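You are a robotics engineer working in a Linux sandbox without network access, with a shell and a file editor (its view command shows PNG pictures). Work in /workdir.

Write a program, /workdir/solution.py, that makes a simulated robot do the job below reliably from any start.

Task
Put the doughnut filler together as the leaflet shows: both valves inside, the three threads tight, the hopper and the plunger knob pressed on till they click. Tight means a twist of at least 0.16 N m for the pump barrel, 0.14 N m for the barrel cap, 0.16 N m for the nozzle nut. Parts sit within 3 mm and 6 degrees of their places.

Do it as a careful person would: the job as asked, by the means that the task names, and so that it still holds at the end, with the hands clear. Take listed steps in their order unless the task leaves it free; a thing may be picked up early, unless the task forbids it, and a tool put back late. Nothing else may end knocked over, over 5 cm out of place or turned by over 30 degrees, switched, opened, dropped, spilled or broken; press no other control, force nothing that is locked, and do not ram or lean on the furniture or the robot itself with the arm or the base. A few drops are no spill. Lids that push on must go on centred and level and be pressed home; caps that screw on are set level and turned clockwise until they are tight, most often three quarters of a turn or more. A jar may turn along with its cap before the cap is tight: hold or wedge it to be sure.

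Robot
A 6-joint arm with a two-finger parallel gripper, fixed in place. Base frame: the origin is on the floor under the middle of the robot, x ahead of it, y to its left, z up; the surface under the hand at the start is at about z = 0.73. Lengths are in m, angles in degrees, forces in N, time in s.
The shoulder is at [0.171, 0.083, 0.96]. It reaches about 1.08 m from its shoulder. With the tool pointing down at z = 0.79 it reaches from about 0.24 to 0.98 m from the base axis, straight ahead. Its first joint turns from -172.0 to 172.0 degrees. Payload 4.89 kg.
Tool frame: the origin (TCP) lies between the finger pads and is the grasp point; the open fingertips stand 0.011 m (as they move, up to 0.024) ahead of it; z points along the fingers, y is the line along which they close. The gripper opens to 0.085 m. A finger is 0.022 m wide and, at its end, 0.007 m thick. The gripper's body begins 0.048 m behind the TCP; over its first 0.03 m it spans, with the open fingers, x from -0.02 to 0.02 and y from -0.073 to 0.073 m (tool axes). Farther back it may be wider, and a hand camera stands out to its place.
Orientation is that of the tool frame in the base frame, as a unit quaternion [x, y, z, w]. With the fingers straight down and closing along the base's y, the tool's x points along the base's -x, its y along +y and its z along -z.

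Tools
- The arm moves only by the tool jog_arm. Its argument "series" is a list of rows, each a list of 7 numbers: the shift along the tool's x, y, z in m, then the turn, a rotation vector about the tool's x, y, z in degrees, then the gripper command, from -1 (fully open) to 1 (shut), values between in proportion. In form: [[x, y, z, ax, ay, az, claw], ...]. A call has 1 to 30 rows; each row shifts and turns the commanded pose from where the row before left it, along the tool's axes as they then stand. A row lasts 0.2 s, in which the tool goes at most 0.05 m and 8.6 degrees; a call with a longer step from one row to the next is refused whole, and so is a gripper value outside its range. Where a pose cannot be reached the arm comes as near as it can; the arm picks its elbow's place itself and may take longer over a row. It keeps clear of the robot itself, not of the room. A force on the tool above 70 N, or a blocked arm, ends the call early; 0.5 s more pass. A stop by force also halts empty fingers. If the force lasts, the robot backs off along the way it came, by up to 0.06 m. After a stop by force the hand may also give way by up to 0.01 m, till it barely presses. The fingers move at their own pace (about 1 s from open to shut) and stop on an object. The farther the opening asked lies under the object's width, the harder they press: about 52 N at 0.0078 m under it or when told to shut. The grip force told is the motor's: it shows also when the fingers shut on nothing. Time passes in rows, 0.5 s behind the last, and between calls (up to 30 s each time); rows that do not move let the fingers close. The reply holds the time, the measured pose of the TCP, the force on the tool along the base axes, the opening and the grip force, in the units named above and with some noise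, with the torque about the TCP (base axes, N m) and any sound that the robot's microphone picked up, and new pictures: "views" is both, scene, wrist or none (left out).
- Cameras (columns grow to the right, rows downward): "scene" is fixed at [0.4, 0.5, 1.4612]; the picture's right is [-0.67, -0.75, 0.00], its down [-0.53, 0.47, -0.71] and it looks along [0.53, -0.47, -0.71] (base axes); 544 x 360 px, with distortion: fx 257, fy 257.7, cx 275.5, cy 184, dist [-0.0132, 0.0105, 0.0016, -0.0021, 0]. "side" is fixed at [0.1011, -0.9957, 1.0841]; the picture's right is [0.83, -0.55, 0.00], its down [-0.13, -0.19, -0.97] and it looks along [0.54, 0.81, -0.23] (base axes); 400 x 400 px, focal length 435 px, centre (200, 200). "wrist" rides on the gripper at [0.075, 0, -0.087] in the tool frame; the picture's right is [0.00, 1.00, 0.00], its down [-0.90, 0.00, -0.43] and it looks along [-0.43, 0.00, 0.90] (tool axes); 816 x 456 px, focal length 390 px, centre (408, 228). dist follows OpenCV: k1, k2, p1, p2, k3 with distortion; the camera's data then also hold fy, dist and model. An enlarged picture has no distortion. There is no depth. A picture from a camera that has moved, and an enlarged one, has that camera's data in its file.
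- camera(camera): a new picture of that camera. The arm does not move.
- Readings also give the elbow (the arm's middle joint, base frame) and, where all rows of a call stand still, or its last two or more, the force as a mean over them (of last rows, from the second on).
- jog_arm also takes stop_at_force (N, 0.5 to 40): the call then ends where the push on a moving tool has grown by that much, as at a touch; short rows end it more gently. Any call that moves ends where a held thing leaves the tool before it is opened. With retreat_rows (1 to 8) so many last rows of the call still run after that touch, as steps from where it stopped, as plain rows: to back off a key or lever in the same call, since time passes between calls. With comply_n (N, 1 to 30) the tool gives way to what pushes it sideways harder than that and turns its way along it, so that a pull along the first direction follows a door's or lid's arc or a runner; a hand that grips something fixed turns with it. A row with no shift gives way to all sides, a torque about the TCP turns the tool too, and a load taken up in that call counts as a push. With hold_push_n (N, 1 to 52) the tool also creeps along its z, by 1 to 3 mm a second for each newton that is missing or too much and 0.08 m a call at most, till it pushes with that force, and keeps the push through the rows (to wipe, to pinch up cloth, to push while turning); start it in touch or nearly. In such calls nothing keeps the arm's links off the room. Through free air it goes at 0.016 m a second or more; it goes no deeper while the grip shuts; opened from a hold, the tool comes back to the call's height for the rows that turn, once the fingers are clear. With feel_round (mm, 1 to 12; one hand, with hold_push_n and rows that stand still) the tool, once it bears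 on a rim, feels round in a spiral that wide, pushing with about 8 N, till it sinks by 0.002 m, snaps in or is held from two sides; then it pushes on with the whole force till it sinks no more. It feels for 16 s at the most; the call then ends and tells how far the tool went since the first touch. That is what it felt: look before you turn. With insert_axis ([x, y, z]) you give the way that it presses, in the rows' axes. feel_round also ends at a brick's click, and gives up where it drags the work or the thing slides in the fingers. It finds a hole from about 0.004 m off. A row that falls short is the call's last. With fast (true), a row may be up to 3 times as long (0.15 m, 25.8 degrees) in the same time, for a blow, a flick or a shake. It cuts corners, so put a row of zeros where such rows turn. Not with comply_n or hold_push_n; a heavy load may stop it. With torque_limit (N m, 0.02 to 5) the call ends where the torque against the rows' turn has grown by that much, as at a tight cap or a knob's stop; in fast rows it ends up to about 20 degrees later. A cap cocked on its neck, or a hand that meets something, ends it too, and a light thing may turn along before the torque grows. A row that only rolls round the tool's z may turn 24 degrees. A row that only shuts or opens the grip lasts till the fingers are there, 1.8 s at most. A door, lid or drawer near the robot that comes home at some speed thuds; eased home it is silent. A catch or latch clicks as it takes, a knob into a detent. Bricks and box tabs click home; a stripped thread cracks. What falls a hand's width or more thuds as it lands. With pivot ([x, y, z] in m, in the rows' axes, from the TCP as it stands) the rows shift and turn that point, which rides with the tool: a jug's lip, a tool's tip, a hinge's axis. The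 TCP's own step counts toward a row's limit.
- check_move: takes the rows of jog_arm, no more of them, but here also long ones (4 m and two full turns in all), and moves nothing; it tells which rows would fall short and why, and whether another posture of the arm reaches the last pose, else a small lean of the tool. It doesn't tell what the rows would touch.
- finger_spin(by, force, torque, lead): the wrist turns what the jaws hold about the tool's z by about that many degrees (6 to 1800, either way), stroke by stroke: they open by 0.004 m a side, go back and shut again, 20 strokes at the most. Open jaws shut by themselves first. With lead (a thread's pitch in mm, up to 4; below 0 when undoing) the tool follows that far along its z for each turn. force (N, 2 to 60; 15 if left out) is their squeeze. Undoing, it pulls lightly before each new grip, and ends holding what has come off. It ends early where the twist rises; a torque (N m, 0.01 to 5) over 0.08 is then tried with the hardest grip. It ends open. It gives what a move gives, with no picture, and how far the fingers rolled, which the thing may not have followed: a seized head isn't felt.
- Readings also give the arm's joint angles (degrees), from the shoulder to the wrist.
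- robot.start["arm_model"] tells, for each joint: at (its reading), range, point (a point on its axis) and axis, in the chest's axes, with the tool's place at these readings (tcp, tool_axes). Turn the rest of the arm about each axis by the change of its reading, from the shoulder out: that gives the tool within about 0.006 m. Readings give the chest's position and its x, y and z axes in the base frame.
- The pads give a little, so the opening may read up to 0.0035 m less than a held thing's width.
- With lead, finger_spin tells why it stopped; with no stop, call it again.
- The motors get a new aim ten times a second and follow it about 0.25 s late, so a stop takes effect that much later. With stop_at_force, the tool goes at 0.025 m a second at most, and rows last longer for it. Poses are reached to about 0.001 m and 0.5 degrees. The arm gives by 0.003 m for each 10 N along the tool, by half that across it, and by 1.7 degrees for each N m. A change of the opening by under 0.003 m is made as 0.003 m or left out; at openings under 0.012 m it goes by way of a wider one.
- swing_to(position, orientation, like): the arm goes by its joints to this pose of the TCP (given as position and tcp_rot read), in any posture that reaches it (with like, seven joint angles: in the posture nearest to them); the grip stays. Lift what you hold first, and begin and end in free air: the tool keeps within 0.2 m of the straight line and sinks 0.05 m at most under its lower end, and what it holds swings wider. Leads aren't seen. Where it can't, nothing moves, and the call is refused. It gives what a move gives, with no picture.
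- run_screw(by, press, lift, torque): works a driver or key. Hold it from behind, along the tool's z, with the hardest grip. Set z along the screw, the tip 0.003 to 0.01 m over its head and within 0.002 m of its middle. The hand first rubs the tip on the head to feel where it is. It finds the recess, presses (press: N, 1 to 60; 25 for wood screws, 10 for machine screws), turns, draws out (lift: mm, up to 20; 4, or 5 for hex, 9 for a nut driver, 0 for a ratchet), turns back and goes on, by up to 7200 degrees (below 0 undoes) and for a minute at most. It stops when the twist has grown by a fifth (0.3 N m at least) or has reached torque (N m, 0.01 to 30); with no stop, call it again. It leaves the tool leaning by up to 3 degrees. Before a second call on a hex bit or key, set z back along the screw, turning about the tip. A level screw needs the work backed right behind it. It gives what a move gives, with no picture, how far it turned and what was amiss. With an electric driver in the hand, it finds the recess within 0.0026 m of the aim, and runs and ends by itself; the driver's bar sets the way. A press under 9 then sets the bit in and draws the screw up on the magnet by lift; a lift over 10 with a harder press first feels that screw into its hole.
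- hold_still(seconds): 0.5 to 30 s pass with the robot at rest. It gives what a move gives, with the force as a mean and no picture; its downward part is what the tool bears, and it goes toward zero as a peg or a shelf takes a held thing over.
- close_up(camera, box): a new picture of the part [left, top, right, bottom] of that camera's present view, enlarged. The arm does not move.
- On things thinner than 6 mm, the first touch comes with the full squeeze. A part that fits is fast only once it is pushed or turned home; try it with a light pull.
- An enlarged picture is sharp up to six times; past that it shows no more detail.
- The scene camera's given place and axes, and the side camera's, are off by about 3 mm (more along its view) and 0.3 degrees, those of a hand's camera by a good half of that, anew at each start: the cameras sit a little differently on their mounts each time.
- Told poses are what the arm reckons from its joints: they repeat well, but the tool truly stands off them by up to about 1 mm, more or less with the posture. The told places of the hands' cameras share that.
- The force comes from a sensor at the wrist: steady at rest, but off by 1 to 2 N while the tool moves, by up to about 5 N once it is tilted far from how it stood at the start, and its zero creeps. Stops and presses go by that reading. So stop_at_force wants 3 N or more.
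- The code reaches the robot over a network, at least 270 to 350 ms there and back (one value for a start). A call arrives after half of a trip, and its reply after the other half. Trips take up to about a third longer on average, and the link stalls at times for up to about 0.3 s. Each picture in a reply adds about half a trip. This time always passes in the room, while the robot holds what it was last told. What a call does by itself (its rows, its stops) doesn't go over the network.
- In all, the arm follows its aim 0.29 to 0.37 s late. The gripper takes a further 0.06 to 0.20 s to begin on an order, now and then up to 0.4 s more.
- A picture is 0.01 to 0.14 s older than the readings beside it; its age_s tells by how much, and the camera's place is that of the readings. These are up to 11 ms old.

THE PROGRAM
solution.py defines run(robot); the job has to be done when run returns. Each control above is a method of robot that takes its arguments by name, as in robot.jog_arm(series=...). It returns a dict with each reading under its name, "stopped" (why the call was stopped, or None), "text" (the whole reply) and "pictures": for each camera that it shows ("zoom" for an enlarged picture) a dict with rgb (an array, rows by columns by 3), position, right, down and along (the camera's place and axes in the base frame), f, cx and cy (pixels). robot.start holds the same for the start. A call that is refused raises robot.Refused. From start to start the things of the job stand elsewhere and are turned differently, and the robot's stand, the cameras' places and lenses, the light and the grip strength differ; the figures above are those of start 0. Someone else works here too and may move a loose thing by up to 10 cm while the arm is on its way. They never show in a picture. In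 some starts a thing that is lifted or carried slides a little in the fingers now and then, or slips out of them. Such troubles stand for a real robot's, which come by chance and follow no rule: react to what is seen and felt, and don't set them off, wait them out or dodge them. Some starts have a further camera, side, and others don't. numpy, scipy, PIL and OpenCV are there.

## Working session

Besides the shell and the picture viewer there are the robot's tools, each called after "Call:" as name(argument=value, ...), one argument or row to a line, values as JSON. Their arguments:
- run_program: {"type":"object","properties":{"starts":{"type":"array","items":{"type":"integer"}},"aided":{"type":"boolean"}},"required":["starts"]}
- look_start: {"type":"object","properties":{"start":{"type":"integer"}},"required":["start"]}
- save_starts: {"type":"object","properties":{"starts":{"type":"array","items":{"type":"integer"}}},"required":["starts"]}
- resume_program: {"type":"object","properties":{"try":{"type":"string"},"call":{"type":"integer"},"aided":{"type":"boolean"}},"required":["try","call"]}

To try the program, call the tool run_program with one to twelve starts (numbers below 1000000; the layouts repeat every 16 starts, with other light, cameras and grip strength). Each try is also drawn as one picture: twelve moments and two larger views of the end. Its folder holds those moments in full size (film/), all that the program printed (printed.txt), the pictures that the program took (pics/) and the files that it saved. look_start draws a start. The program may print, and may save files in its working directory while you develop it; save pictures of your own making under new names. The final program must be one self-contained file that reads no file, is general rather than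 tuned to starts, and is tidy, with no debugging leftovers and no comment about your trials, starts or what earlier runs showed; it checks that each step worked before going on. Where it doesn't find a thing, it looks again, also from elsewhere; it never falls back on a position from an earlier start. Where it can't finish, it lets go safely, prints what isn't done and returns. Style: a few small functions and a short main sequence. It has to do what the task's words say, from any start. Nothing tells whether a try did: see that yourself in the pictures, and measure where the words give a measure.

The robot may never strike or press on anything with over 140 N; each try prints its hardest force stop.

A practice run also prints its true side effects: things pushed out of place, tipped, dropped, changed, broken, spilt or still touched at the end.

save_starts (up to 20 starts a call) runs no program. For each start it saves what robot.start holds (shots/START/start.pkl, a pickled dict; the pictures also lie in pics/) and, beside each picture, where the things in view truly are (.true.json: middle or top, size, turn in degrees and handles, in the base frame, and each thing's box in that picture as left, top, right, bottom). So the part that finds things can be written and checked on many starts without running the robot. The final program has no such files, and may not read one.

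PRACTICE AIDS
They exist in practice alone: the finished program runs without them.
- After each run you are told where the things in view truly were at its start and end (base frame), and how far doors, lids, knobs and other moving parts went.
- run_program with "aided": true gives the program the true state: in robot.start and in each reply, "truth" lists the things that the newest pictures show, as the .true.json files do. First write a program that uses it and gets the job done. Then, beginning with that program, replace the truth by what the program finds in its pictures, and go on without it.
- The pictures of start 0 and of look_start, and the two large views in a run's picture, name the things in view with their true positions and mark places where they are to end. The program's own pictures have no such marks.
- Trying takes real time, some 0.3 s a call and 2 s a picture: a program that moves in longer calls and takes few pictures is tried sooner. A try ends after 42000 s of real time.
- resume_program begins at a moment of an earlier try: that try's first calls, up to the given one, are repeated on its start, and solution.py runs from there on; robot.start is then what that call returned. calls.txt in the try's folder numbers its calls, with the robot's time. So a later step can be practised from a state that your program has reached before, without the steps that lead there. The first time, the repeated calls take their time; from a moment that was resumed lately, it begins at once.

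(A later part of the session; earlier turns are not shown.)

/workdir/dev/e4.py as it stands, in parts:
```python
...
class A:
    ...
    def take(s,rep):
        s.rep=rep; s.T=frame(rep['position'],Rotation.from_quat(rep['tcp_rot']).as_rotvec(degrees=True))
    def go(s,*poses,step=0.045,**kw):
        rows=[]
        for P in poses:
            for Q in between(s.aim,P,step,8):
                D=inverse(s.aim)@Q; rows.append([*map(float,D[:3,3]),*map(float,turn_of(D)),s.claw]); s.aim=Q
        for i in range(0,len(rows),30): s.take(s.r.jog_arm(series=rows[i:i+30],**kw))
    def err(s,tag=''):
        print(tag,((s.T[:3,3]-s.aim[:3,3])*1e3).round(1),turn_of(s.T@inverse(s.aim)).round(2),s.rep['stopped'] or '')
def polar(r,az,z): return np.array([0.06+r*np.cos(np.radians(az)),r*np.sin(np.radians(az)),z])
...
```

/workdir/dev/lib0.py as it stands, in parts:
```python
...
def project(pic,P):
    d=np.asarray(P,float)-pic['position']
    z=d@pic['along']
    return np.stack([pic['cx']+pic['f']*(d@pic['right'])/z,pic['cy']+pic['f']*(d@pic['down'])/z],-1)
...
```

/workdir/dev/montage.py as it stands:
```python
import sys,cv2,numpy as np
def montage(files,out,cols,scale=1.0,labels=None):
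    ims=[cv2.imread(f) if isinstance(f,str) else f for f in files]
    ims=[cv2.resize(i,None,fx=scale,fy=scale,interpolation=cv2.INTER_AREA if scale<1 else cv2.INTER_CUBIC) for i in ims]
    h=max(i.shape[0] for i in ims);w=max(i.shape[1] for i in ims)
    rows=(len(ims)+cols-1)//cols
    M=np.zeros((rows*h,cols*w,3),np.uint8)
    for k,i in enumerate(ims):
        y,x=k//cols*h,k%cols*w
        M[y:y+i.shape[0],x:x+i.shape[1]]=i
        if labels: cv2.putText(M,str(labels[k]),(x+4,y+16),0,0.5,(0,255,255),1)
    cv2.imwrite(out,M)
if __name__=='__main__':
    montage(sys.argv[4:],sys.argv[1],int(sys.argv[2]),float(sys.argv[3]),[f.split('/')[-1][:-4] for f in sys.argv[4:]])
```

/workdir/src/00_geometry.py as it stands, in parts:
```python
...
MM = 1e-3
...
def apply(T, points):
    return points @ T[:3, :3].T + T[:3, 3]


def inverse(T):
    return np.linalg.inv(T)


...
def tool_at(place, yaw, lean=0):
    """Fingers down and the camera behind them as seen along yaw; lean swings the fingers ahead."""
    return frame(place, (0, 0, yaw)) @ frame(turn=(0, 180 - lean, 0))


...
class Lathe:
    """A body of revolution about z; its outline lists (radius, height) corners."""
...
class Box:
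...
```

View /workdir/tmp/a.png

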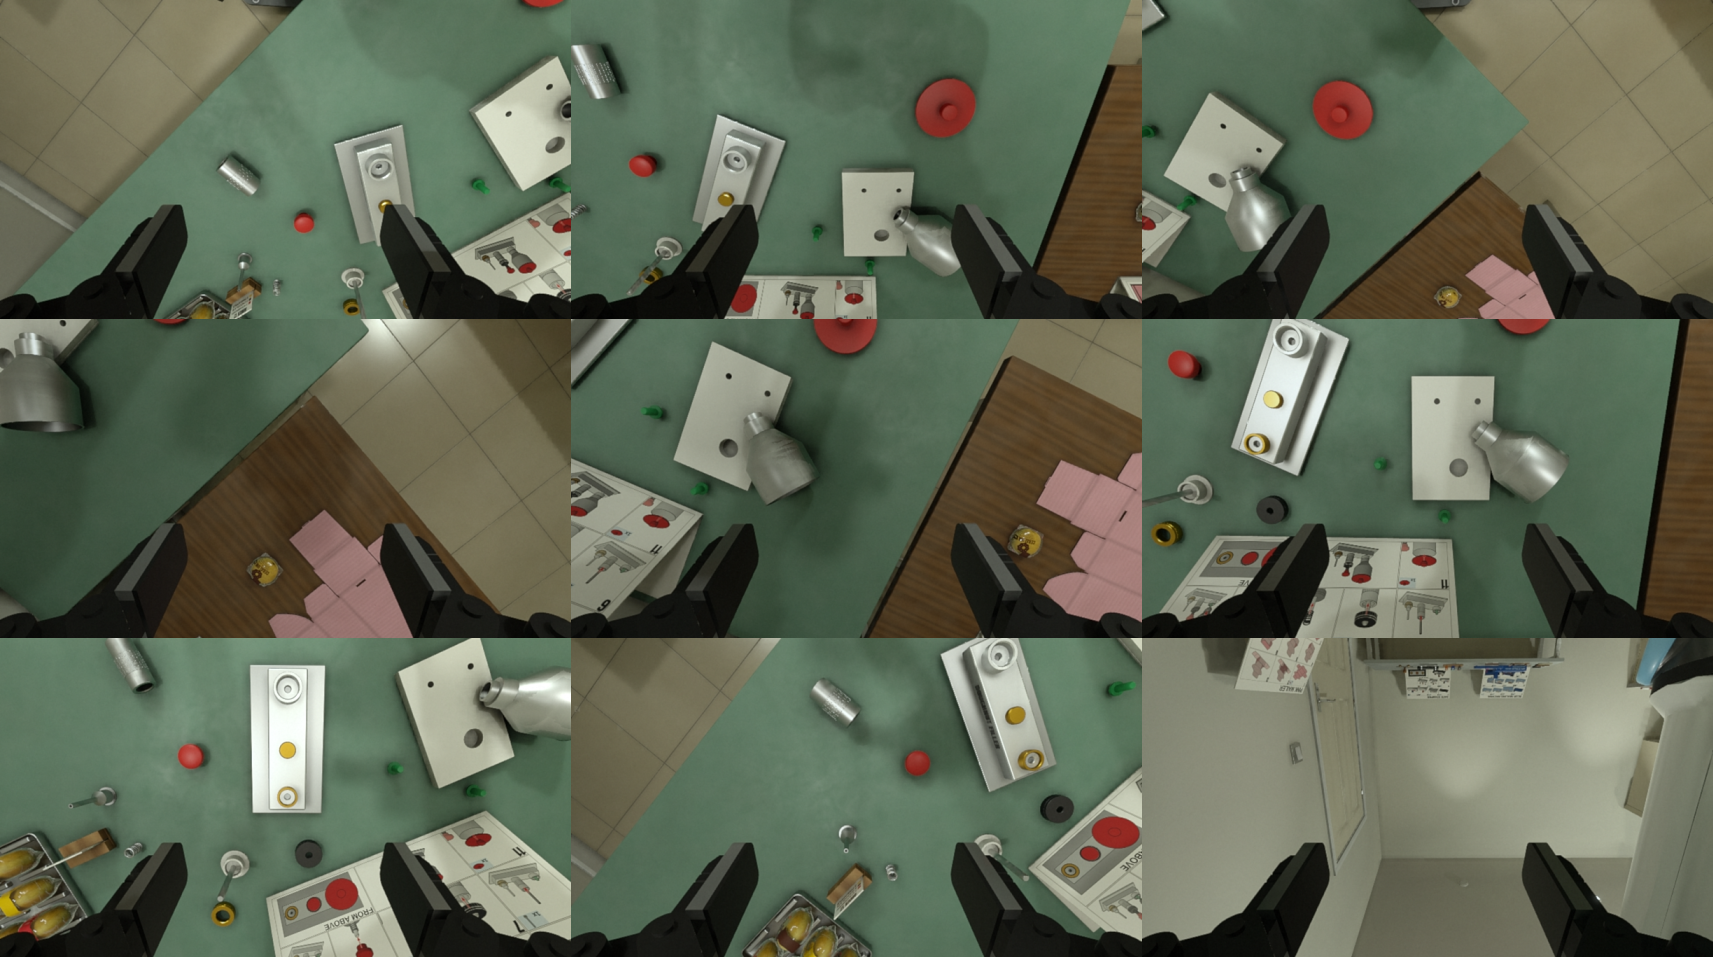

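```bash
cd /workdir
cat > src/10_parts.py <<'E'


# ---------------------------------------------------------------- the things on the bench

HOPPER_PORT, BOSS, NOZZLE_PORT = -88, 0, 72
SEAT = [(5.5, 49), (4.6, 48.1), (4.6, 40)]

SOLIDS = {
    "base": [Box((-130, 110), (-60, 60), (0, 6)), Box((-115, 95), (-30, 30), (6, 40)),
             Lathe([(21, 40), (21, 60.6), (17, 61), (15.4, 59.4), (15.4, 49)] + SEAT, HOPPER_PORT),
             Lathe([(0, 40), (13, 40), (13, 48.7), (11.7, 50), (0, 50)], BOSS),
             Lathe([(15.9, 40), (15.9, 54.7), (12.7, 55), (11.9, 54.2), (11.9, 49)] + SEAT, NOZZLE_PORT)],
    "valve": [Lathe([(0, 0), (3, 0), (3.9, 1), (3.9, 8), (11, 8), (11, 11.5), (5.9, 11.5), (5.9, 33.7), (4.4, 36), (0, 36)])],
    "nozzle": [Lathe([(10, 0), (15.8, 0), (15.8, 2.5), (12, 2.5), (12, 23), (3.7, 32), (3.7, 80), (2.8, 84), (0, 84),
                      (0, 30), (10, 21)])],
    "nut": [Lathe([(16.5, 0), (20.7, 0), (20.7, 11), (20.4, 16), (13.3, 16), (12.6, 15.2), (12.6, 12.5), (16.5, 12.5)])],
    "barrel": [Lathe([(15, 0), (19, 0), (19, 22.5), (19, 52.5), (19, 75), (15, 75), (13.8, 73.8), (13.8, 1.2)])],
    "piston": [Lathe([(0, 0), (13, 0), (13, 13), (4.9, 13), (4.9, 113.5), (3.7, 115), (0, 115)])],
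    "cap": [Lathe([(19.4, 0), (23.7, 0), (23.6, 16), (6.4, 16), (5.4, 15), (5.4, 12), (19.4, 12)])],
    "spring": [Lathe([(6, 0), (8.4, 0), (8.4, 30), (6, 30)])],
    "knob": [Lathe([(5, 0), (12, 0), (12, 16), (19.8, 16), (19.8, 25.5), (18, 27.3), (0, 29), (0, 12), (5, 12)])],
    "hopper": [Lathe([(11.8, 0), (15, 0), (15, 11.5), (19.2, 11.5), (19.2, 32), (46, 72), (46, 131), (44.3, 131), (44.3, 72),
                      (17.6, 33), (11.8, 33)])],
    "lid": [Lathe([(0, 0), (42, 0), (42, 6.5), (49, 6.5), (49, 10.5), (8.2, 12), (8.2, 19.5), (12, 19.5), (12, 33), (0, 34)])],
    "holder": [Lathe([(0, 0), (26, 0), (26, 4), (18, 4), (18, 22), (14.5, 22), (14.5, 4), (0, 4)])],
    "board": [Box((-65, 65), (-100, 100), (0, 18))],
    "leaflet": [Box((-210, 210), (-1, 1), (0, 300))],
}


class Thing:
    def __init__(self, kind, pose, solids=None):
        self.kind, self.pose, self.solids = kind, pose, solids or SOLIDS[kind]

    @property
    def axis(self):
        return self.pose[:3, 2]

    def at(self, height, x=0):
        """The point on the axis so many mm above the foot."""
        return apply(self.pose, np.array([x, 0, height]) * MM)

    def contains(self, points):
        local = apply(inverse(self.pose), points)
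        return np.any([solid.contains(local) for solid in self.solids], 0)

    def skin(self, gap):
        return apply(self.pose, np.vstack([solid.skin(gap) for solid in self.solids]))

    def edges(self, eye, gap):
        eye = apply(inverse(self.pose), eye)
        points, tangents = map(np.vstack, zip(*[edge for solid in self.solids for edge in solid.edges(eye, gap)]))
        return apply(self.pose, points), tangents @ self.pose[:3, :3].T
E
cat > dev/e5.py <<'E'
def run(robot):
    a=A(robot); out=[]; T={}; first=True
    for r,azs,lean in [(0.33,(-40,0,40),0),(0.55,(51,17,-17,-51),-8),(0.76,(-44,-22,0,22,44),-4)]:
      for az in azs:
        P=tool_at(polar(r,az,1.1),az,lean)
        if first:
            a.take(robot.swing_to(position=P[:3,3].tolist(),orientation=Rotation.from_matrix(P[:3,:3]).as_quat().tolist())); a.aim=P; first=False
        else: a.go(P)
        rep=robot.camera(camera='wrist')
        out.append((a.T,rep['pictures']['wrist']))
        for t in rep.get('truth',[]): T[(t['name'],tuple(t['centre']))]=t
    a.err()
    for t in robot.start['truth']: T[(t['name'],tuple(t['centre']))]=t
    pickle.dump((out,list(T.values())),open('survey.pkl','wb'))
E
(cat src/00_geometry.py; sed '/^def run/,$d' dev/e4.py; cat dev/e5.py) > solution.py
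```

```text
(no output)
```

Call:
run_program(
  starts=[32,33,36,37,38,39,40,41,42,45,46,47],
  aided=true,
)

```text
start 32: the program ran to its end; ended at 36 s after 24 calls; force stops 0; side effects: none; picture: runs/007_start32/film.png
truly, at the start (base frame, m): filler base middle [0.576, -0.226, 0.76], turned -24.0 degrees; valve middle [0.779, 0.03, 0.748], turned 116.0 degrees; valve middle [0.687, -0.079, 0.748], turned 26.0 degrees; piston middle [0.734, -0.4, 0.791], turned -105.0 degrees; return spring middle [0.634, -0.546, 0.745], turned -73.0 degrees; filling nozzle middle [0.531, -0.548, 0.772], turned -78.0 degrees; hopper lid middle [0.434, 0.149, 0.747], turned -16.0 degrees; pump barrel middle [0.371, -0.397, 0.749], turned -177.0 degrees; barrel cap middle [0.768, -0.27, 0.738], turned 102.0 degrees; plunger knob middle [0.532, -0.378, 0.744], turned 149.0 degrees; nozzle nut middle [0.812, -0.461, 0.738], turned -2.0 degrees; hopper middle [0.666, 0.129, 0.776], turned 142.0 degrees; order ticket middle [0.598, -0.618, 0.769], turned -90.0 degrees; ticket holder middle [0.598, -0.618, 0.742], turned -90.0 degrees
truly, at the end (base frame, m): filler base middle [0.576, -0.226, 0.76], turned -24.0 degrees; valve middle [0.779, 0.03, 0.748], turned 116.0 degrees; valve middle [0.687, -0.079, 0.748], turned 26.0 degrees; piston middle [0.734, -0.4, 0.791], turned -105.0 degrees; return spring middle [0.634, -0.546, 0.745], turned -73.0 degrees; filling nozzle middle [0.531, -0.548, 0.772], turned -78.0 degrees; hopper lid middle [0.434, 0.149, 0.747], turned -16.0 degrees; pump barrel middle [0.371, -0.397, 0.749], turned -177.0 degrees; barrel cap middle [0.768, -0.27, 0.738], turned 102.0 degrees; plunger knob middle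 [0.532, -0.378, 0.744], turned 149.0 degrees; nozzle nut middle [0.812, -0.461, 0.738], turned -2.0 degrees; hopper middle [0.666, 0.129, 0.776], turned 142.0 degrees; mini chocolate doughnut middle [0.638, 0.585, 0.744], turned -90.0 degrees
 [-1.6 -0.4  0.2] [ 0.02 -0.04 -0.06]

start 33: the program ran to its end; ended at 34 s after 24 calls; force stops 0; side effects: none; picture: runs/007_start33/film.png
truly, at the start (base frame, m): filler base middle [0.589, -0.117, 0.76], turned -6.0 degrees; valve middle [0.558, -0.23, 0.748], turned -6.0 degrees; valve middle [0.621, 0.262, 0.748], turned 168.0 degrees; piston middle [0.598, -0.507, 0.791], turned -80.0 degrees; return spring middle [0.382, -0.195, 0.745], turned 36.0 degrees; filling nozzle middle [0.479, -0.391, 0.772], turned 97.0 degrees; hopper lid middle [0.395, 0.13, 0.747], turned -122.0 degrees; pump barrel middle [0.491, -0.276, 0.749], turned -53.0 degrees; barrel cap middle [0.569, -0.369, 0.738], turned 145.0 degrees; plunger knob middle [0.627, -0.587, 0.744], turned -139.0 degrees; nozzle nut middle [0.501, -0.48, 0.738], turned -124.0 degrees; hopper middle [0.678, 0.147, 0.776], turned -160.0 degrees; draining board middle [0.617, 0.056, 0.739], turned -86.0 degrees
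truly, at the end (base frame, m): filler base middle [0.589, -0.117, 0.76], turned -6.0 degrees; valve middle [0.558, -0.23, 0.748], turned -6.0 degrees; valve middle [0.621, 0.262, 0.748], turned 168.0 degrees; piston middle [0.598, -0.507, 0.791], turned -80.0 degrees; return spring middle [0.382, -0.195, 0.745], turned 36.0 degrees; filling nozzle middle [0.479, -0.391, 0.772], turned 97.0 degrees; hopper lid middle [0.395, 0.13, 0.747], turned -122.0 degrees; pump barrel middle [0.491, -0.276, 0.749], turned -53.0 degrees; barrel cap middle [0.569, -0.369, 0.738], turned 145.0 degrees; plunger knob middle [0.627, -0.587, 0.744], turned -139.0 degrees; nozzle nut middle [0.501, -0.48, 0.738], turned -124.0 degrees; hopper middle [0.678, 0.147, 0.776], turned -160.0 degrees; mini chocolate doughnut middle [0.588, 0.585, 0.744], turned -90.0 degrees
 [-1.5 -0.1 -0.3] [-0.04 -0.18  0.1 ]

start 36: the program ran to its end; ended at 36 s after 24 calls; force stops 0; side effects: none; picture: runs/007_start36/film.png
truly, at the start (base frame, m): filler base middle [0.706, 0.179, 0.76], turned 1.0 degrees; valve middle [0.562, 0.496, 0.748], turned 148.0 degrees; valve middle [0.513, 0.227, 0.748], turned -25.0 degrees; piston middle [0.756, 0.012, 0.791], turned -104.0 degrees; return spring middle [0.767, -0.148, 0.745], turned 63.0 degrees; filling nozzle middle [0.79, -0.088, 0.772], turned 175.0 degrees; hopper lid middle [0.454, 0.526, 0.747], turned 29.0 degrees; pump barrel middle [0.447, -0.058, 0.749], turned 100.0 degrees; barrel cap middle [0.586, 0.052, 0.738], turned 161.0 degrees; plunger knob middle [0.828, 0.059, 0.744], turned -172.0 degrees; nozzle nut middle [0.663, 0.02, 0.738], turned 91.0 degrees; hopper middle [0.79, 0.513, 0.775],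 turned 166.0 degrees; order ticket middle [0.648, -0.218, 0.769], turned -90.0 degrees; ticket holder middle [0.648, -0.218, 0.742], turned -90.0 degrees; sealed chocolate doughnut middle [0.621, -0.331, 0.77], turned -90.0 degrees; sealed pineapple doughnut middle [0.678, -0.331, 0.77], turned -90.0 degrees
truly, at the end (base frame, m): filler base middle [0.706, 0.179, 0.76], turned 1.0 degrees; valve middle [0.562, 0.496, 0.748], turned 148.0 degrees; valve middle [0.513, 0.227, 0.748], turned -25.0 degrees; piston middle [0.756, 0.012, 0.791], turned -104.0 degrees; return spring middle [0.767, -0.148, 0.745], turned 63.0 degrees; filling nozzle middle [0.79, -0.088, 0.772], turned 175.0 degrees; hopper lid middle [0.454, 0.526, 0.747], turned 29.0 degrees; pump barrel middle [0.447, -0.058, 0.749], turned 100.0 degrees; barrel cap middle [0.586, 0.052, 0.738], turned 161.0 degrees; plunger knob middle [0.828, 0.059, 0.744], turned -172.0 degrees; nozzle nut middle [0.663, 0.02, 0.738], turned 91.0 degrees; hopper middle [0.79, 0.513, 0.775], turned 166.0 degrees; draining board middle [0.725, 0.402, 0.739], turned -76.0 degrees
 [-1.5 -0.6 -0.7] [ 0.02 -0.03  0.09]

start 37: the program ran to its end; ended at 35 s after 24 calls; force stops 0; side effects: none; picture: runs/007_start37/film.png
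truly, at the start (base frame, m): filler base middle [0.578, -0.185, 0.76], turned -90.0 degrees; valve middle [0.401, -0.106, 0.748], turned 109.0 degrees; valve middle [0.762, 0.11, 0.748], turned -167.0 degrees; piston middle [0.636, -0.451, 0.791], turned -69.0 degrees; return spring middle [0.544, -0.369, 0.745], turned 165.0 degrees; filling nozzle middle [0.721, -0.44, 0.772], turned -171.0 degrees; hopper lid middle [0.73, 0.29, 0.747], turned -71.0 degrees; pump barrel middle [0.453, -0.191, 0.749], turned 135.0 degrees; barrel cap middle [0.479, -0.419, 0.738], turned -150.0 degrees; plunger knob middle [0.56, -0.474, 0.744], turned 102.0 degrees; nozzle nut middle [0.663, -0.354, 0.738], turned -61.0 degrees; hopper middle [0.704, -0.169, 0.77], turned -2.0 degrees; draining board middle [0.598, 0.04, 0.739], turned -90.0 degrees; leaflet middle [0.867, -0.185, 0.863], turned -90.0 degrees
truly, at the end (base frame, m): filler base middle [0.578, -0.185, 0.76], turned -90.0 degrees; valve middle [0.401, -0.106, 0.748], turned 109.0 degrees; valve middle [0.762, 0.11, 0.748], turned -167.0 degrees; piston middle [0.636, -0.451, 0.791], turned -69.0 degrees; return spring middle [0.544, -0.369, 0.745], turned 165.0 degrees; filling nozzle middle [0.721, -0.44, 0.772], turned -171.0 degrees; hopper lid middle [0.73, 0.29, 0.747], turned -71.0 degrees; pump barrel middle [0.453, -0.191, 0.749], turned 135.0 degrees; barrel cap middle [0.479, -0.419, 0.738], turned -150.0 degrees; plunger knob middle [0.56, -0.474, 0.744], turned 102.0 degrees; nozzle nut middle [0.663, -0.354, 0.738], turned -61.0 degrees; hopper middle [0.704, -0.169, 0.77], turned -2.0 degrees; mini chocolate doughnut middle [0.588, 0.585, 0.744], turned -90.0 degrees
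 [-1.2 -0.8 -1.4] [-0.38  0.05  0.21]

start 38: the program ran to its end; ended at 36 s after 24 calls; force stops 0; side effects: none; picture: runs/007_start38/film.png
truly, at the start (base frame, m): filler base middle [0.735, 0.112, 0.76], turned 78.0 degrees; valve middle [0.571, 0.14, 0.748], turned 47.0 degrees; valve middle [0.615, 0.189, 0.748], turned -71.0 degrees; piston middle [0.926, -0.032, 0.791], turned -123.0 degrees; return spring middle [0.887, 0.073, 0.745], turned 60.0 degrees; filling nozzle middle [0.752, -0.125, 0.772], turned 139.0 degrees; hopper lid middle [0.676, 0.561, 0.747], turned 145.0 degrees; pump barrel middle [0.578, 0.022, 0.749], turned -8.0 degrees; barrel cap middle [0.879, -0.15, 0.738], turned -116.0 degrees; plunger knob middle [0.542, 0.238, 0.744], turned -51.0 degrees; nozzle nut middle [0.63, -0.106, 0.738], turned 19.0 degrees; hopper middle [0.882, 0.573, 0.77], turned -78.0 degrees
truly, at the end (base frame, m): filler base middle [0.735, 0.112, 0.76], turned 78.0 degrees; valve middle [0.571, 0.14, 0.748], turned 47.0 degrees; valve middle [0.615, 0.189, 0.748], turned -71.0 degrees; piston middle [0.926, -0.032, 0.791], turned -123.0 degrees; return spring middle [0.887, 0.073, 0.745], turned 60.0 degrees; filling nozzle middle [0.752, -0.125, 0.772], turned 139.0 degrees; hopper lid middle [0.676, 0.561, 0.747], turned 145.0 degrees; pump barrel middle [0.578, 0.022, 0.749], turned -8.0 degrees; barrel cap middle [0.879, -0.15, 0.738], turned -116.0 degrees; plunger knob middle [0.542, 0.238, 0.744], turned -51.0 degrees; nozzle nut middle [0.63, -0.106, 0.738], turned 19.0 degrees; hopper middle [0.882, 0.573, 0.77], turned -78.0 degrees; draining board middle [0.748, 0.39, 0.739], turned -90.0 degrees
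 [-0.6  0.4 -0.7] [-0.21  0.24  0.09]

start 39: the program ran to its end; ended at 37 s after 24 calls; force stops 0; side effects: none; picture: runs/007_start39/film.png
truly, at the start (base frame, m): filler base middle [0.579, 0.139, 0.76], turned 93.0 degrees; valve middle [0.684, 0.126, 0.748], turned 96.0 degrees; valve middle [0.65, 0.587, 0.748], turned -20.0 degrees; piston middle [0.71, -0.039, 0.791], turned -98.0 degrees; return spring middle [0.329, 0.013, 0.745], turned -136.0 degrees; filling nozzle middle [0.704, 0.258, 0.772], turned -166.0 degrees; hopper lid middle [0.415, 0.648, 0.747], turned 7.0 degrees; pump barrel middle [0.415, 0.089, 0.749], turned 30.0 degrees; barrel cap middle [0.383, 0.33, 0.738], turned 28.0 degrees; plunger knob middle [0.615, -0.119, 0.744], turned -80.0 degrees; nozzle nut middle [0.535, -0.083, 0.738], turned -6.0 degrees; hopper middle [0.673, 0.38, 0.802], turned -101.0 degrees; leaflet middle [0.866, 0.184, 0.863], turned -93.0 degrees; draining board middle [0.626, 0.376, 0.739], turned -101.0 degrees; piston holder middle [0.71, -0.039, 0.741], turned -98.0 degrees; order ticket middle [0.548, -0.218, 0.769], turned -90.0 degrees
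truly, at the end (base frame, m): filler base middle [0.579, 0.139, 0.76], turned 93.0 degrees; valve middle [0.684, 0.126, 0.748], turned 96.0 degrees; valve middle [0.65, 0.587, 0.748], turned -20.0 degrees; piston middle [0.71, -0.039, 0.791], turned -98.0 degrees; return spring middle [0.329, 0.013, 0.745], turned -136.0 degrees; filling nozzle middle [0.704, 0.258, 0.772], turned -166.0 degrees; hopper lid middle [0.415, 0.648, 0.747], turned 7.0 degrees; pump barrel middle [0.415, 0.089, 0.749], turned 30.0 degrees; barrel cap middle [0.383, 0.33, 0.738], turned 28.0 degrees; plunger knob middle [0.615, -0.119, 0.744], turned -80.0 degrees; nozzle nut middle [0.535, -0.083, 0.738], turned -6.0 degrees; hopper middle [0.673, 0.38, 0.802], turned -101.0 degrees; draining board middle [0.626, 0.376, 0.739], turned -101.0 degrees
 [-0.1 -1.5 -1.4] [-0.25 -0.27  0.06]

start 40: the program ran to its end; ended at 38 s after 24 calls; force stops 0; side effects: none; picture: runs/007_start40/film.png
truly, at the start (base frame, m): filler base middle [0.529, -0.253, 0.76], turned 13.0 degrees; valve middle [0.784, -0.154, 0.748], turned -143.0 degrees; valve middle [0.717, -0.234, 0.748], turned 157.0 degrees; piston middle [0.77, -0.482, 0.791], turned -71.0 degrees; return spring middle [0.576, -0.394, 0.745], turned -114.0 degrees; filling nozzle middle [0.358, -0.416, 0.772], turned -45.0 degrees; hopper lid middle [0.729, 0.138, 0.747], turned -145.0 degrees; pump barrel middle [0.644, -0.461, 0.749], turned -36.0 degrees; barrel cap middle [0.429, -0.421, 0.738], turned -4.0 degrees; plunger knob middle [0.535, -0.671, 0.744], turned -34.0 degrees; nozzle nut middle [0.716, -0.347, 0.738], turned -121.0 degrees; hopper middle [0.653, -0.068, 0.802], turned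 -95.0 degrees
truly, at the end (base frame, m): filler base middle [0.529, -0.253, 0.76], turned 13.0 degrees; valve middle [0.784, -0.154, 0.748], turned -143.0 degrees; valve middle [0.717, -0.234, 0.748], turned 157.0 degrees; piston middle [0.77, -0.482, 0.791], turned -71.0 degrees; return spring middle [0.576, -0.394, 0.745], turned -114.0 degrees; filling nozzle middle [0.358, -0.416, 0.772], turned -45.0 degrees; hopper lid middle [0.729, 0.138, 0.747], turned -145.0 degrees; pump barrel middle [0.644, -0.461, 0.749], turned -36.0 degrees; barrel cap middle [0.429, -0.421, 0.738], turned -4.0 degrees; plunger knob middle [0.535, -0.671, 0.744], turned -34.0 degrees; nozzle nut middle [0.716, -0.347, 0.738], turned -121.0 degrees; hopper middle [0.653, -0.068, 0.802], turned -95.0 degrees; mini chocolate doughnut middle [0.638, 0.485, 0.744], turned -90.0 degrees
 [-1.3 -0.7 -0.9] [-0.39 -0.2   0.47]

start 41: the program ran to its end; ended at 37 s after 24 calls; force stops 0; side effects: none; picture: runs/007_start41/film.png
truly, at the start (base frame, m): filler base middle [0.425, -0.16, 0.76], turned 178.0 degrees; valve middle [0.462, -0.27, 0.748], turned 150.0 degrees; valve middle [0.713, -0.184, 0.748], turned -26.0 degrees; piston middle [0.664, -0.512, 0.791], turned -99.0 degrees; return spring middle [0.64, -0.6, 0.745], turned -167.0 degrees; filling nozzle middle [0.629, -0.249, 0.772], turned 32.0 degrees; hopper lid middle [0.607, 0.23, 0.747], turned -71.0 degrees; pump barrel middle [0.425, -0.473, 0.749], turned -156.0 degrees; barrel cap middle [0.418, -0.339, 0.738], turned -29.0 degrees; plunger knob middle [0.549, -0.289, 0.744], turned 129.0 degrees; nozzle nut middle [0.389, -0.556, 0.738], turned -173.0 degrees; hopper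 middle [0.614, 0.076, 0.775], turned -147.0 degrees; draining board middle [0.643, -0.013, 0.739], turned -90.0 degrees
truly, at the end (base frame, m): filler base middle [0.425, -0.16, 0.76], turned 178.0 degrees; valve middle [0.462, -0.27, 0.748], turned 150.0 degrees; valve middle [0.713, -0.184, 0.748], turned -26.0 degrees; piston middle [0.664, -0.512, 0.791], turned -99.0 degrees; return spring middle [0.64, -0.6, 0.745], turned -167.0 degrees; filling nozzle middle [0.629, -0.249, 0.772], turned 32.0 degrees; hopper lid middle [0.607, 0.23, 0.747], turned -71.0 degrees; pump barrel middle [0.425, -0.473, 0.749], turned -156.0 degrees; barrel cap middle [0.418, -0.339, 0.738], turned -29.0 degrees; plunger knob middle [0.549, -0.289, 0.744], turned 129.0 degrees; nozzle nut middle [0.389, -0.556, 0.738], turned -173.0 degrees; hopper middle [0.614, 0.076, 0.775], turned -147.0 degrees; mini chocolate doughnut middle [0.588, 0.535, 0.744], turned -90.0 degrees
 [-2.1 -0.4 -0.9] [-0.48  0.02  0.36]

start 42: the program ran to its end; ended at 36 s after 24 calls; force stops 0; side effects: none; picture: runs/007_start42/film.png
truly, at the start (base frame, m): filler base middle [0.571, -0.237, 0.76], turned -90.0 degrees; valve middle [0.463, 0.021, 0.748], turned 104.0 degrees; valve middle [0.669, -0.062, 0.748], turned -112.0 degrees; piston middle [0.705, -0.376, 0.791], turned -113.0 degrees; return spring middle [0.568, -0.489, 0.745], turned -139.0 degrees; filling nozzle middle [0.402, -0.233, 0.772], turned 16.0 degrees; hopper lid middle [0.348, 0.143, 0.747], turned -99.0 degrees; pump barrel middle [0.691, -0.228, 0.749], turned 143.0 degrees; barrel cap middle [0.779, -0.555, 0.738], turned 105.0 degrees; plunger knob middle [0.465, -0.346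, 0.744], turned 178.0 degrees; nozzle nut middle [0.661, -0.464, 0.738], turned -10.0 degrees; hopper middle [0.437, -0.071, 0.77], turned -12.0 degrees; draining board middle [0.598, 0.04, 0.739], turned -90.0 degrees; leaflet middle [0.861, -0.233, 0.863], turned -88.0 degrees
truly, at the end (base frame, m): filler base middle [0.571, -0.237, 0.76], turned -90.0 degrees; valve middle [0.463, 0.021, 0.748], turned 104.0 degrees; valve middle [0.669, -0.062, 0.748], turned -112.0 degrees; piston middle [0.705, -0.376, 0.791], turned -113.0 degrees; return spring middle [0.568, -0.489, 0.745], turned -139.0 degrees; filling nozzle middle [0.402, -0.233, 0.772], turned 16.0 degrees; hopper lid middle [0.348, 0.143, 0.747], turned -99.0 degrees; pump barrel middle [0.691, -0.228, 0.749], turned 143.0 degrees; barrel cap middle [0.779, -0.555, 0.738], turned 105.0 degrees; plunger knob middle [0.465, -0.346, 0.744], turned 178.0 degrees; nozzle nut middle [0.661, -0.464, 0.738], turned -10.0 degrees; hopper middle [0.437, -0.071, 0.77], turned -12.0 degrees; mini chocolate doughnut middle [0.588, 0.585, 0.744], turned -90.0 degrees
 [-0.6 -1.1 -0.8] [-0.27  0.09  0.1 ]

start 45: the program ran to its end; ended at 35 s after 24 calls; force stops 0; side effects: none; picture: runs/007_start45/film.png
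truly, at the start (base frame, m): filler base middle [0.578, -0.185, 0.76], turned -90.0 degrees; valve middle [0.411, -0.044, 0.748], turned -146.0 degrees; valve middle [0.512, 0.156, 0.748], turned 124.0 degrees; piston middle [0.677, -0.389, 0.791], turned -88.0 degrees; return spring middle [0.561, -0.51, 0.745], turned -19.0 degrees; filling nozzle middle [0.614, -0.512, 0.772], turned 63.0 degrees; hopper lid middle [0.576, 0.251, 0.747], turned 162.0 degrees; pump barrel middle [0.69, -0.228, 0.749], turned -78.0 degrees; barrel cap middle [0.702, -0.14, 0.738], turned 4.0 degrees; plunger knob middle [0.435, -0.443, 0.744], turned -65.0 degrees; nozzle nut middle [0.606, -0.366, 0.738], turned -88.0 degrees; hopper middle [0.389, -0.203, 0.77], turned 78.0 degrees; draining board middle [0.598, 0.04, 0.739], turned -90.0 degrees
truly, at the end (base frame, m): filler base middle [0.578, -0.185, 0.76], turned -90.0 degrees; valve middle [0.411, -0.044, 0.748], turned -146.0 degrees; valve middle [0.512, 0.156, 0.748], turned 124.0 degrees; piston middle [0.677, -0.389, 0.791], turned -88.0 degrees; return spring middle [0.561, -0.51, 0.745], turned -19.0 degrees; filling nozzle middle [0.614, -0.512, 0.772], turned 63.0 degrees; hopper lid middle [0.576, 0.251, 0.747], turned 162.0 degrees; pump barrel middle [0.69, -0.228, 0.749], turned -78.0 degrees; barrel cap middle [0.702, -0.14, 0.738], turned 4.0 degrees; plunger knob middle [0.435, -0.443, 0.744], turned -65.0 degrees; nozzle nut middle [0.606, -0.366, 0.738], turned -88.0 degrees; hopper middle [0.389, -0.203, 0.77], turned 78.0 degrees; mini chocolate doughnut middle [0.588, 0.585, 0.744], turned -90.0 degrees
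 [-1.2  0.3 -0.7] [-0.23 -0.01  0.1 ]

start 46: the program ran to its end; ended at 35 s after 24 calls; force stops 0; side effects: none; picture: runs/007_start46/film.png
truly, at the start (base frame, m): filler base middle [0.626, -0.16, 0.76], turned 88.0 degrees; valve middle [0.743, -0.071, 0.748], turned -66.0 degrees; valve middle [0.769, -0.161, 0.748], turned -14.0 degrees; piston middle [0.715, -0.507, 0.791], turned -87.0 degrees; return spring middle [0.632, -0.338, 0.745], turned 17.0 degrees; filling nozzle middle [0.761, -0.343, 0.772], turned 162.0 degrees; hopper lid middle [0.806, 0.259, 0.747], turned 179.0 degrees; pump barrel middle [0.552, -0.332, 0.749], turned -43.0 degrees; barrel cap middle [0.655, -0.422, 0.738], turned 105.0 degrees; plunger knob middle [0.736, -0.272, 0.744], turned 58.0 degrees; nozzle nut middle [0.459, -0.206, 0.738], turned -111.0 degrees; hopper middle [0.72, 0.071, 0.802], turned -114.0 degrees
truly, at the end (base frame, m): filler base middle [0.626, -0.16, 0.76], turned 88.0 degrees; valve middle [0.743, -0.071, 0.748], turned -66.0 degrees; valve middle [0.769, -0.161, 0.748], turned -14.0 degrees; piston middle [0.715, -0.507, 0.791], turned -87.0 degrees; filling nozzle middle [0.761, -0.343, 0.772], turned 162.0 degrees; hopper lid middle [0.806, 0.259, 0.747], turned 179.0 degrees; pump barrel middle [0.552, -0.332, 0.749], turned -43.0 degrees; barrel cap middle [0.655, -0.422, 0.738], turned 105.0 degrees; plunger knob middle [0.736, -0.272, 0.744], turned 58.0 degrees; nozzle nut middle [0.459, -0.206, 0.738], turned -111.0 degrees; hopper middle [0.72, 0.071, 0.802], turned -114.0 degrees; mini chocolate doughnut middle [0.688, 0.585, 0.744], turned -90.0 degrees
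 [-1.6 -0.9 -0.6] [-0.38  0.05  0.1 ]

start 47: the program ran to its end; ended at 36 s after 24 calls; force stops 0; side effects: none; picture: runs/007_start47/film.png
truly, at the start (base frame, m): filler base middle [0.555, 0.22, 0.76], turned -152.0 degrees; valve middle [0.496, 0.492, 0.752], turned -94.0 degrees; valve middle [0.72, 0.303, 0.748], turned -46.0 degrees; piston middle [0.86, 0.214, 0.791], turned -31.0 degrees; return spring middle [0.956, 0.236, 0.745], turned 23.0 degrees; filling nozzle middle [0.918, 0.053, 0.772], turned -86.0 degrees; hopper lid middle [0.348, 0.602, 0.747], turned 43.0 degrees; pump barrel middle [0.979, 0.185, 0.749], turned -127.0 degrees; barrel cap middle [0.746, 0.169, 0.738], turned 130.0 degrees; plunger knob middle [0.782, 0.107, 0.744], turned 8.0 degrees; nozzle nut middle [0.711, 0.0, 0.738], turned 153.0 degrees; hopper middle [0.611, 0.488, 0.775], turned 15.0 degrees; draining board middle [0.48, 0.452, 0.739], turned -35.0 degrees; leaflet middle [0.814, 0.482, 0.863], turned -45.0 degrees
truly, at the end (base frame, m): filler base middle [0.555, 0.22, 0.76], turned -152.0 degrees; valve middle [0.496, 0.492, 0.752], turned -94.0 degrees; valve middle [0.72, 0.303, 0.748], turned -46.0 degrees; piston middle [0.86, 0.214, 0.791], turned -31.0 degrees; return spring middle [0.956, 0.236, 0.745], turned 23.0 degrees; filling nozzle middle [0.918, 0.053, 0.772], turned -86.0 degrees; hopper lid middle [0.348, 0.602, 0.747], turned 43.0 degrees; pump barrel middle [0.979, 0.185, 0.749], turned -127.0 degrees; barrel cap middle [0.746, 0.169, 0.738], turned 130.0 degrees; plunger knob middle [0.782, 0.107, 0.744], turned 8.0 degrees; nozzle nut middle [0.711, 0.0, 0.738], turned 153.0 degrees; hopper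 middle [0.611, 0.488, 0.775], turned 15.0 degrees; leaflet middle [0.814, 0.482, 0.863], turned -45.0 degrees; draining board middle [0.48, 0.452, 0.739], turned -35.0 degrees
 [-1.7 -0.5 -0.7] [-0.44 -0.1   0.11]
```

```bash
cd /workdir
cat > dev/c1.py <<'E'
import sys; sys.path.insert(0,'dev')
from montage import *
import pickle,glob,numpy as np
from lib0 import project
rows=[]
for f in sorted(glob.glob('runs/007_*/survey.pkl')):
    o,T=pickle.load(open(f,'rb'))
    px=np.concatenate([p['rgb'][:280:6,::6].reshape(-1,3) for _,p in o]).astype(float)+2
    g=px[(px[:,1]>1.1*px[:,0])&(px[:,1]>px[:,2])]
    L=np.log(g); c=np.c_[L[:,0]-L[:,1],L[:,2]-L[:,1],L[:,1]]
    med=np.median(c,0); s=f"{f[14:16]} {np.median(g,0)} sd {np.round(1.48*np.median(abs(c-med),0),3)} "
    row=[]
    for n,dz in (('valve',0.01),('plunger knob',0.012),('nozzle nut',0.004),('barrel cap',0.008),('pump barrel',0.015),('filling nozzle',-0.02),('return spring',0.005),('piston',-0.04),('hopper',0.03)):
        t=[t for t in T if t['name']==n][0]; P=np.array(t['centre'])+[0,0,dz]
        best=min(o,key=lambda v:np.linalg.norm(project(v[1],P)-[408,170]))[1]
        u,v=project(best,P).astype(int); h=36 if n!='hopper' else 72
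        im=cv2.getRectSubPix(best['rgb'],(2*h,2*h),(float(u),float(v)))
        row.append(cv2.resize(im[...,::-1],(120,120),interpolation=cv2.INTER_CUBIC))
        if n in('valve','plunger knob','nozzle nut','barrel cap','pump barrel'):
            q=np.log(im[h-6:h+7,h-6:h+7].reshape(-1,3)+2.); q=np.c_[q[:,0]-q[:,1],q[:,2]-q[:,1],q[:,1]]-med
            if n=='valve': q=q[q[:,0]<np.median(q[:,0])]
            if n=='nozzle nut': 
                q=np.log(im[h-16:h+17,h-16:h+17].reshape(-1,3)+2.); q=np.c_[q[:,0]-q[:,1],q[:,2]-q[:,1],q[:,1]]-med; q=q[q[:,1]<np.percentile(q[:,1],40)]
            s+=n[-3:]+str(np.median(q,0).round(2))
    print(s); rows+=row
montage(rows[:9*8],'tmp/a.png',9)
E
python3 dev/c1.py
```

```text
32 [ 92. 121. 109.] sd [0.02  0.013 0.128] lve[-0.39 -0.25 -0.26]nob[ 1.22  0.09 -0.51]nut[ 0.46 -1.13 -0.03]cap[ 0.16  0.1  -0.83]rel[0.24 0.12 0.65]
33 [ 98. 124. 105.] sd [0.022 0.022 0.148] lve[-0.71 -0.37 -0.12]nob[ 1.19  0.08 -0.5 ]nut[ 0.43 -1.04  0.07]cap[ 0.2   0.09 -0.87]rel[0.21 0.11 0.23]
36 [110. 128. 109.] sd [0.016 0.013 0.111] lve[-0.31 -0.21 -0.12]nob[ 1.19  0.08 -0.71]nut[ 0.42 -1.03  0.11]cap[ 0.2   0.11 -0.94]rel[0.2  0.13 0.5 ]
37 [ 84. 101.  81.] sd [0.02  0.02  0.126] lve[-1.   -0.56 -0.3 ]nob[ 1.    0.11 -0.28]nut[ 0.29 -0.26  0.11]cap[ 0.2   0.08 -0.79]rel[0.21 0.14 0.45]
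38 [104. 127. 109.] sd [0.017 0.014 0.09 ] lve[-0.44 -0.26 -0.02]nob[ 0.89  0.11 -0.36]nut[ 0.41 -0.94  0.18]cap[ 0.21  0.1  -0.89]rel[0.21 0.11 0.21]
39 [101. 126. 107.] sd [0.017 0.018 0.161] lve[-0.78 -0.37 -0.07]nob[ 1.27  0.06 -0.65]nut[ 0.42 -0.96  0.25]cap[ 0.21  0.12 -0.49]rel[0.21 0.13 0.45]
40 [61. 81. 69.] sd [0.032 0.029 0.195] lve[-0.69 -0.36  0.2 ]nob[ 1.11  0.12 -0.25]nut[ 0.47 -0.91  0.52]cap[ 0.23  0.14 -0.54]rel[0.25 0.12 0.45]
41 [ 84. 105.  88.] sd [0.017 0.019 0.147] lve[-0.64 -0.37 -0.21]nob[ 1.28  0.06 -0.74]nut[ 0.42 -0.87  0.46]cap[ 0.24  0.12 -0.7 ]rel[0.22 0.15 0.53]
42 [ 88. 115.  97.] sd [0.021 0.015 0.159] lve[-1.07 -0.48 -0.14]nob[ 1.12  0.09 -0.51]nut[ 0.45 -1.15  0.03]cap[ 0.19  0.1  -0.77]rel[0.22 0.11 0.35]
45 [ 85. 104.  89.] sd [0.018 0.019 0.15 ] lve[-0.86 -0.48 -0.26]nob[ 1.06  0.11 -0.3 ]nut[ 0.43 -1.08  0.26]cap[ 0.21  0.08 -0.84]rel[0.21 0.15 0.51]
46 [ 91. 109.  93.] sd [0.022 0.02  0.173] lve[-0.46 -0.31 -0.11]nob[ 1.04  0.1  -0.35]nut[ 0.43 -1.08  0.05]cap[ 0.2   0.07 -1.43]rel[0.2  0.13 0.59]
47 [ 98. 123. 106.] sd [0.019 0.015 0.1  ] lve[-0.6  -0.35 -0.21]nob[ 1.2   0.07 -0.72]nut[ 0.37 -0.65  0.49]cap[ 0.2   0.11 -0.73]rel[0.21 0.1  0.16]
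```

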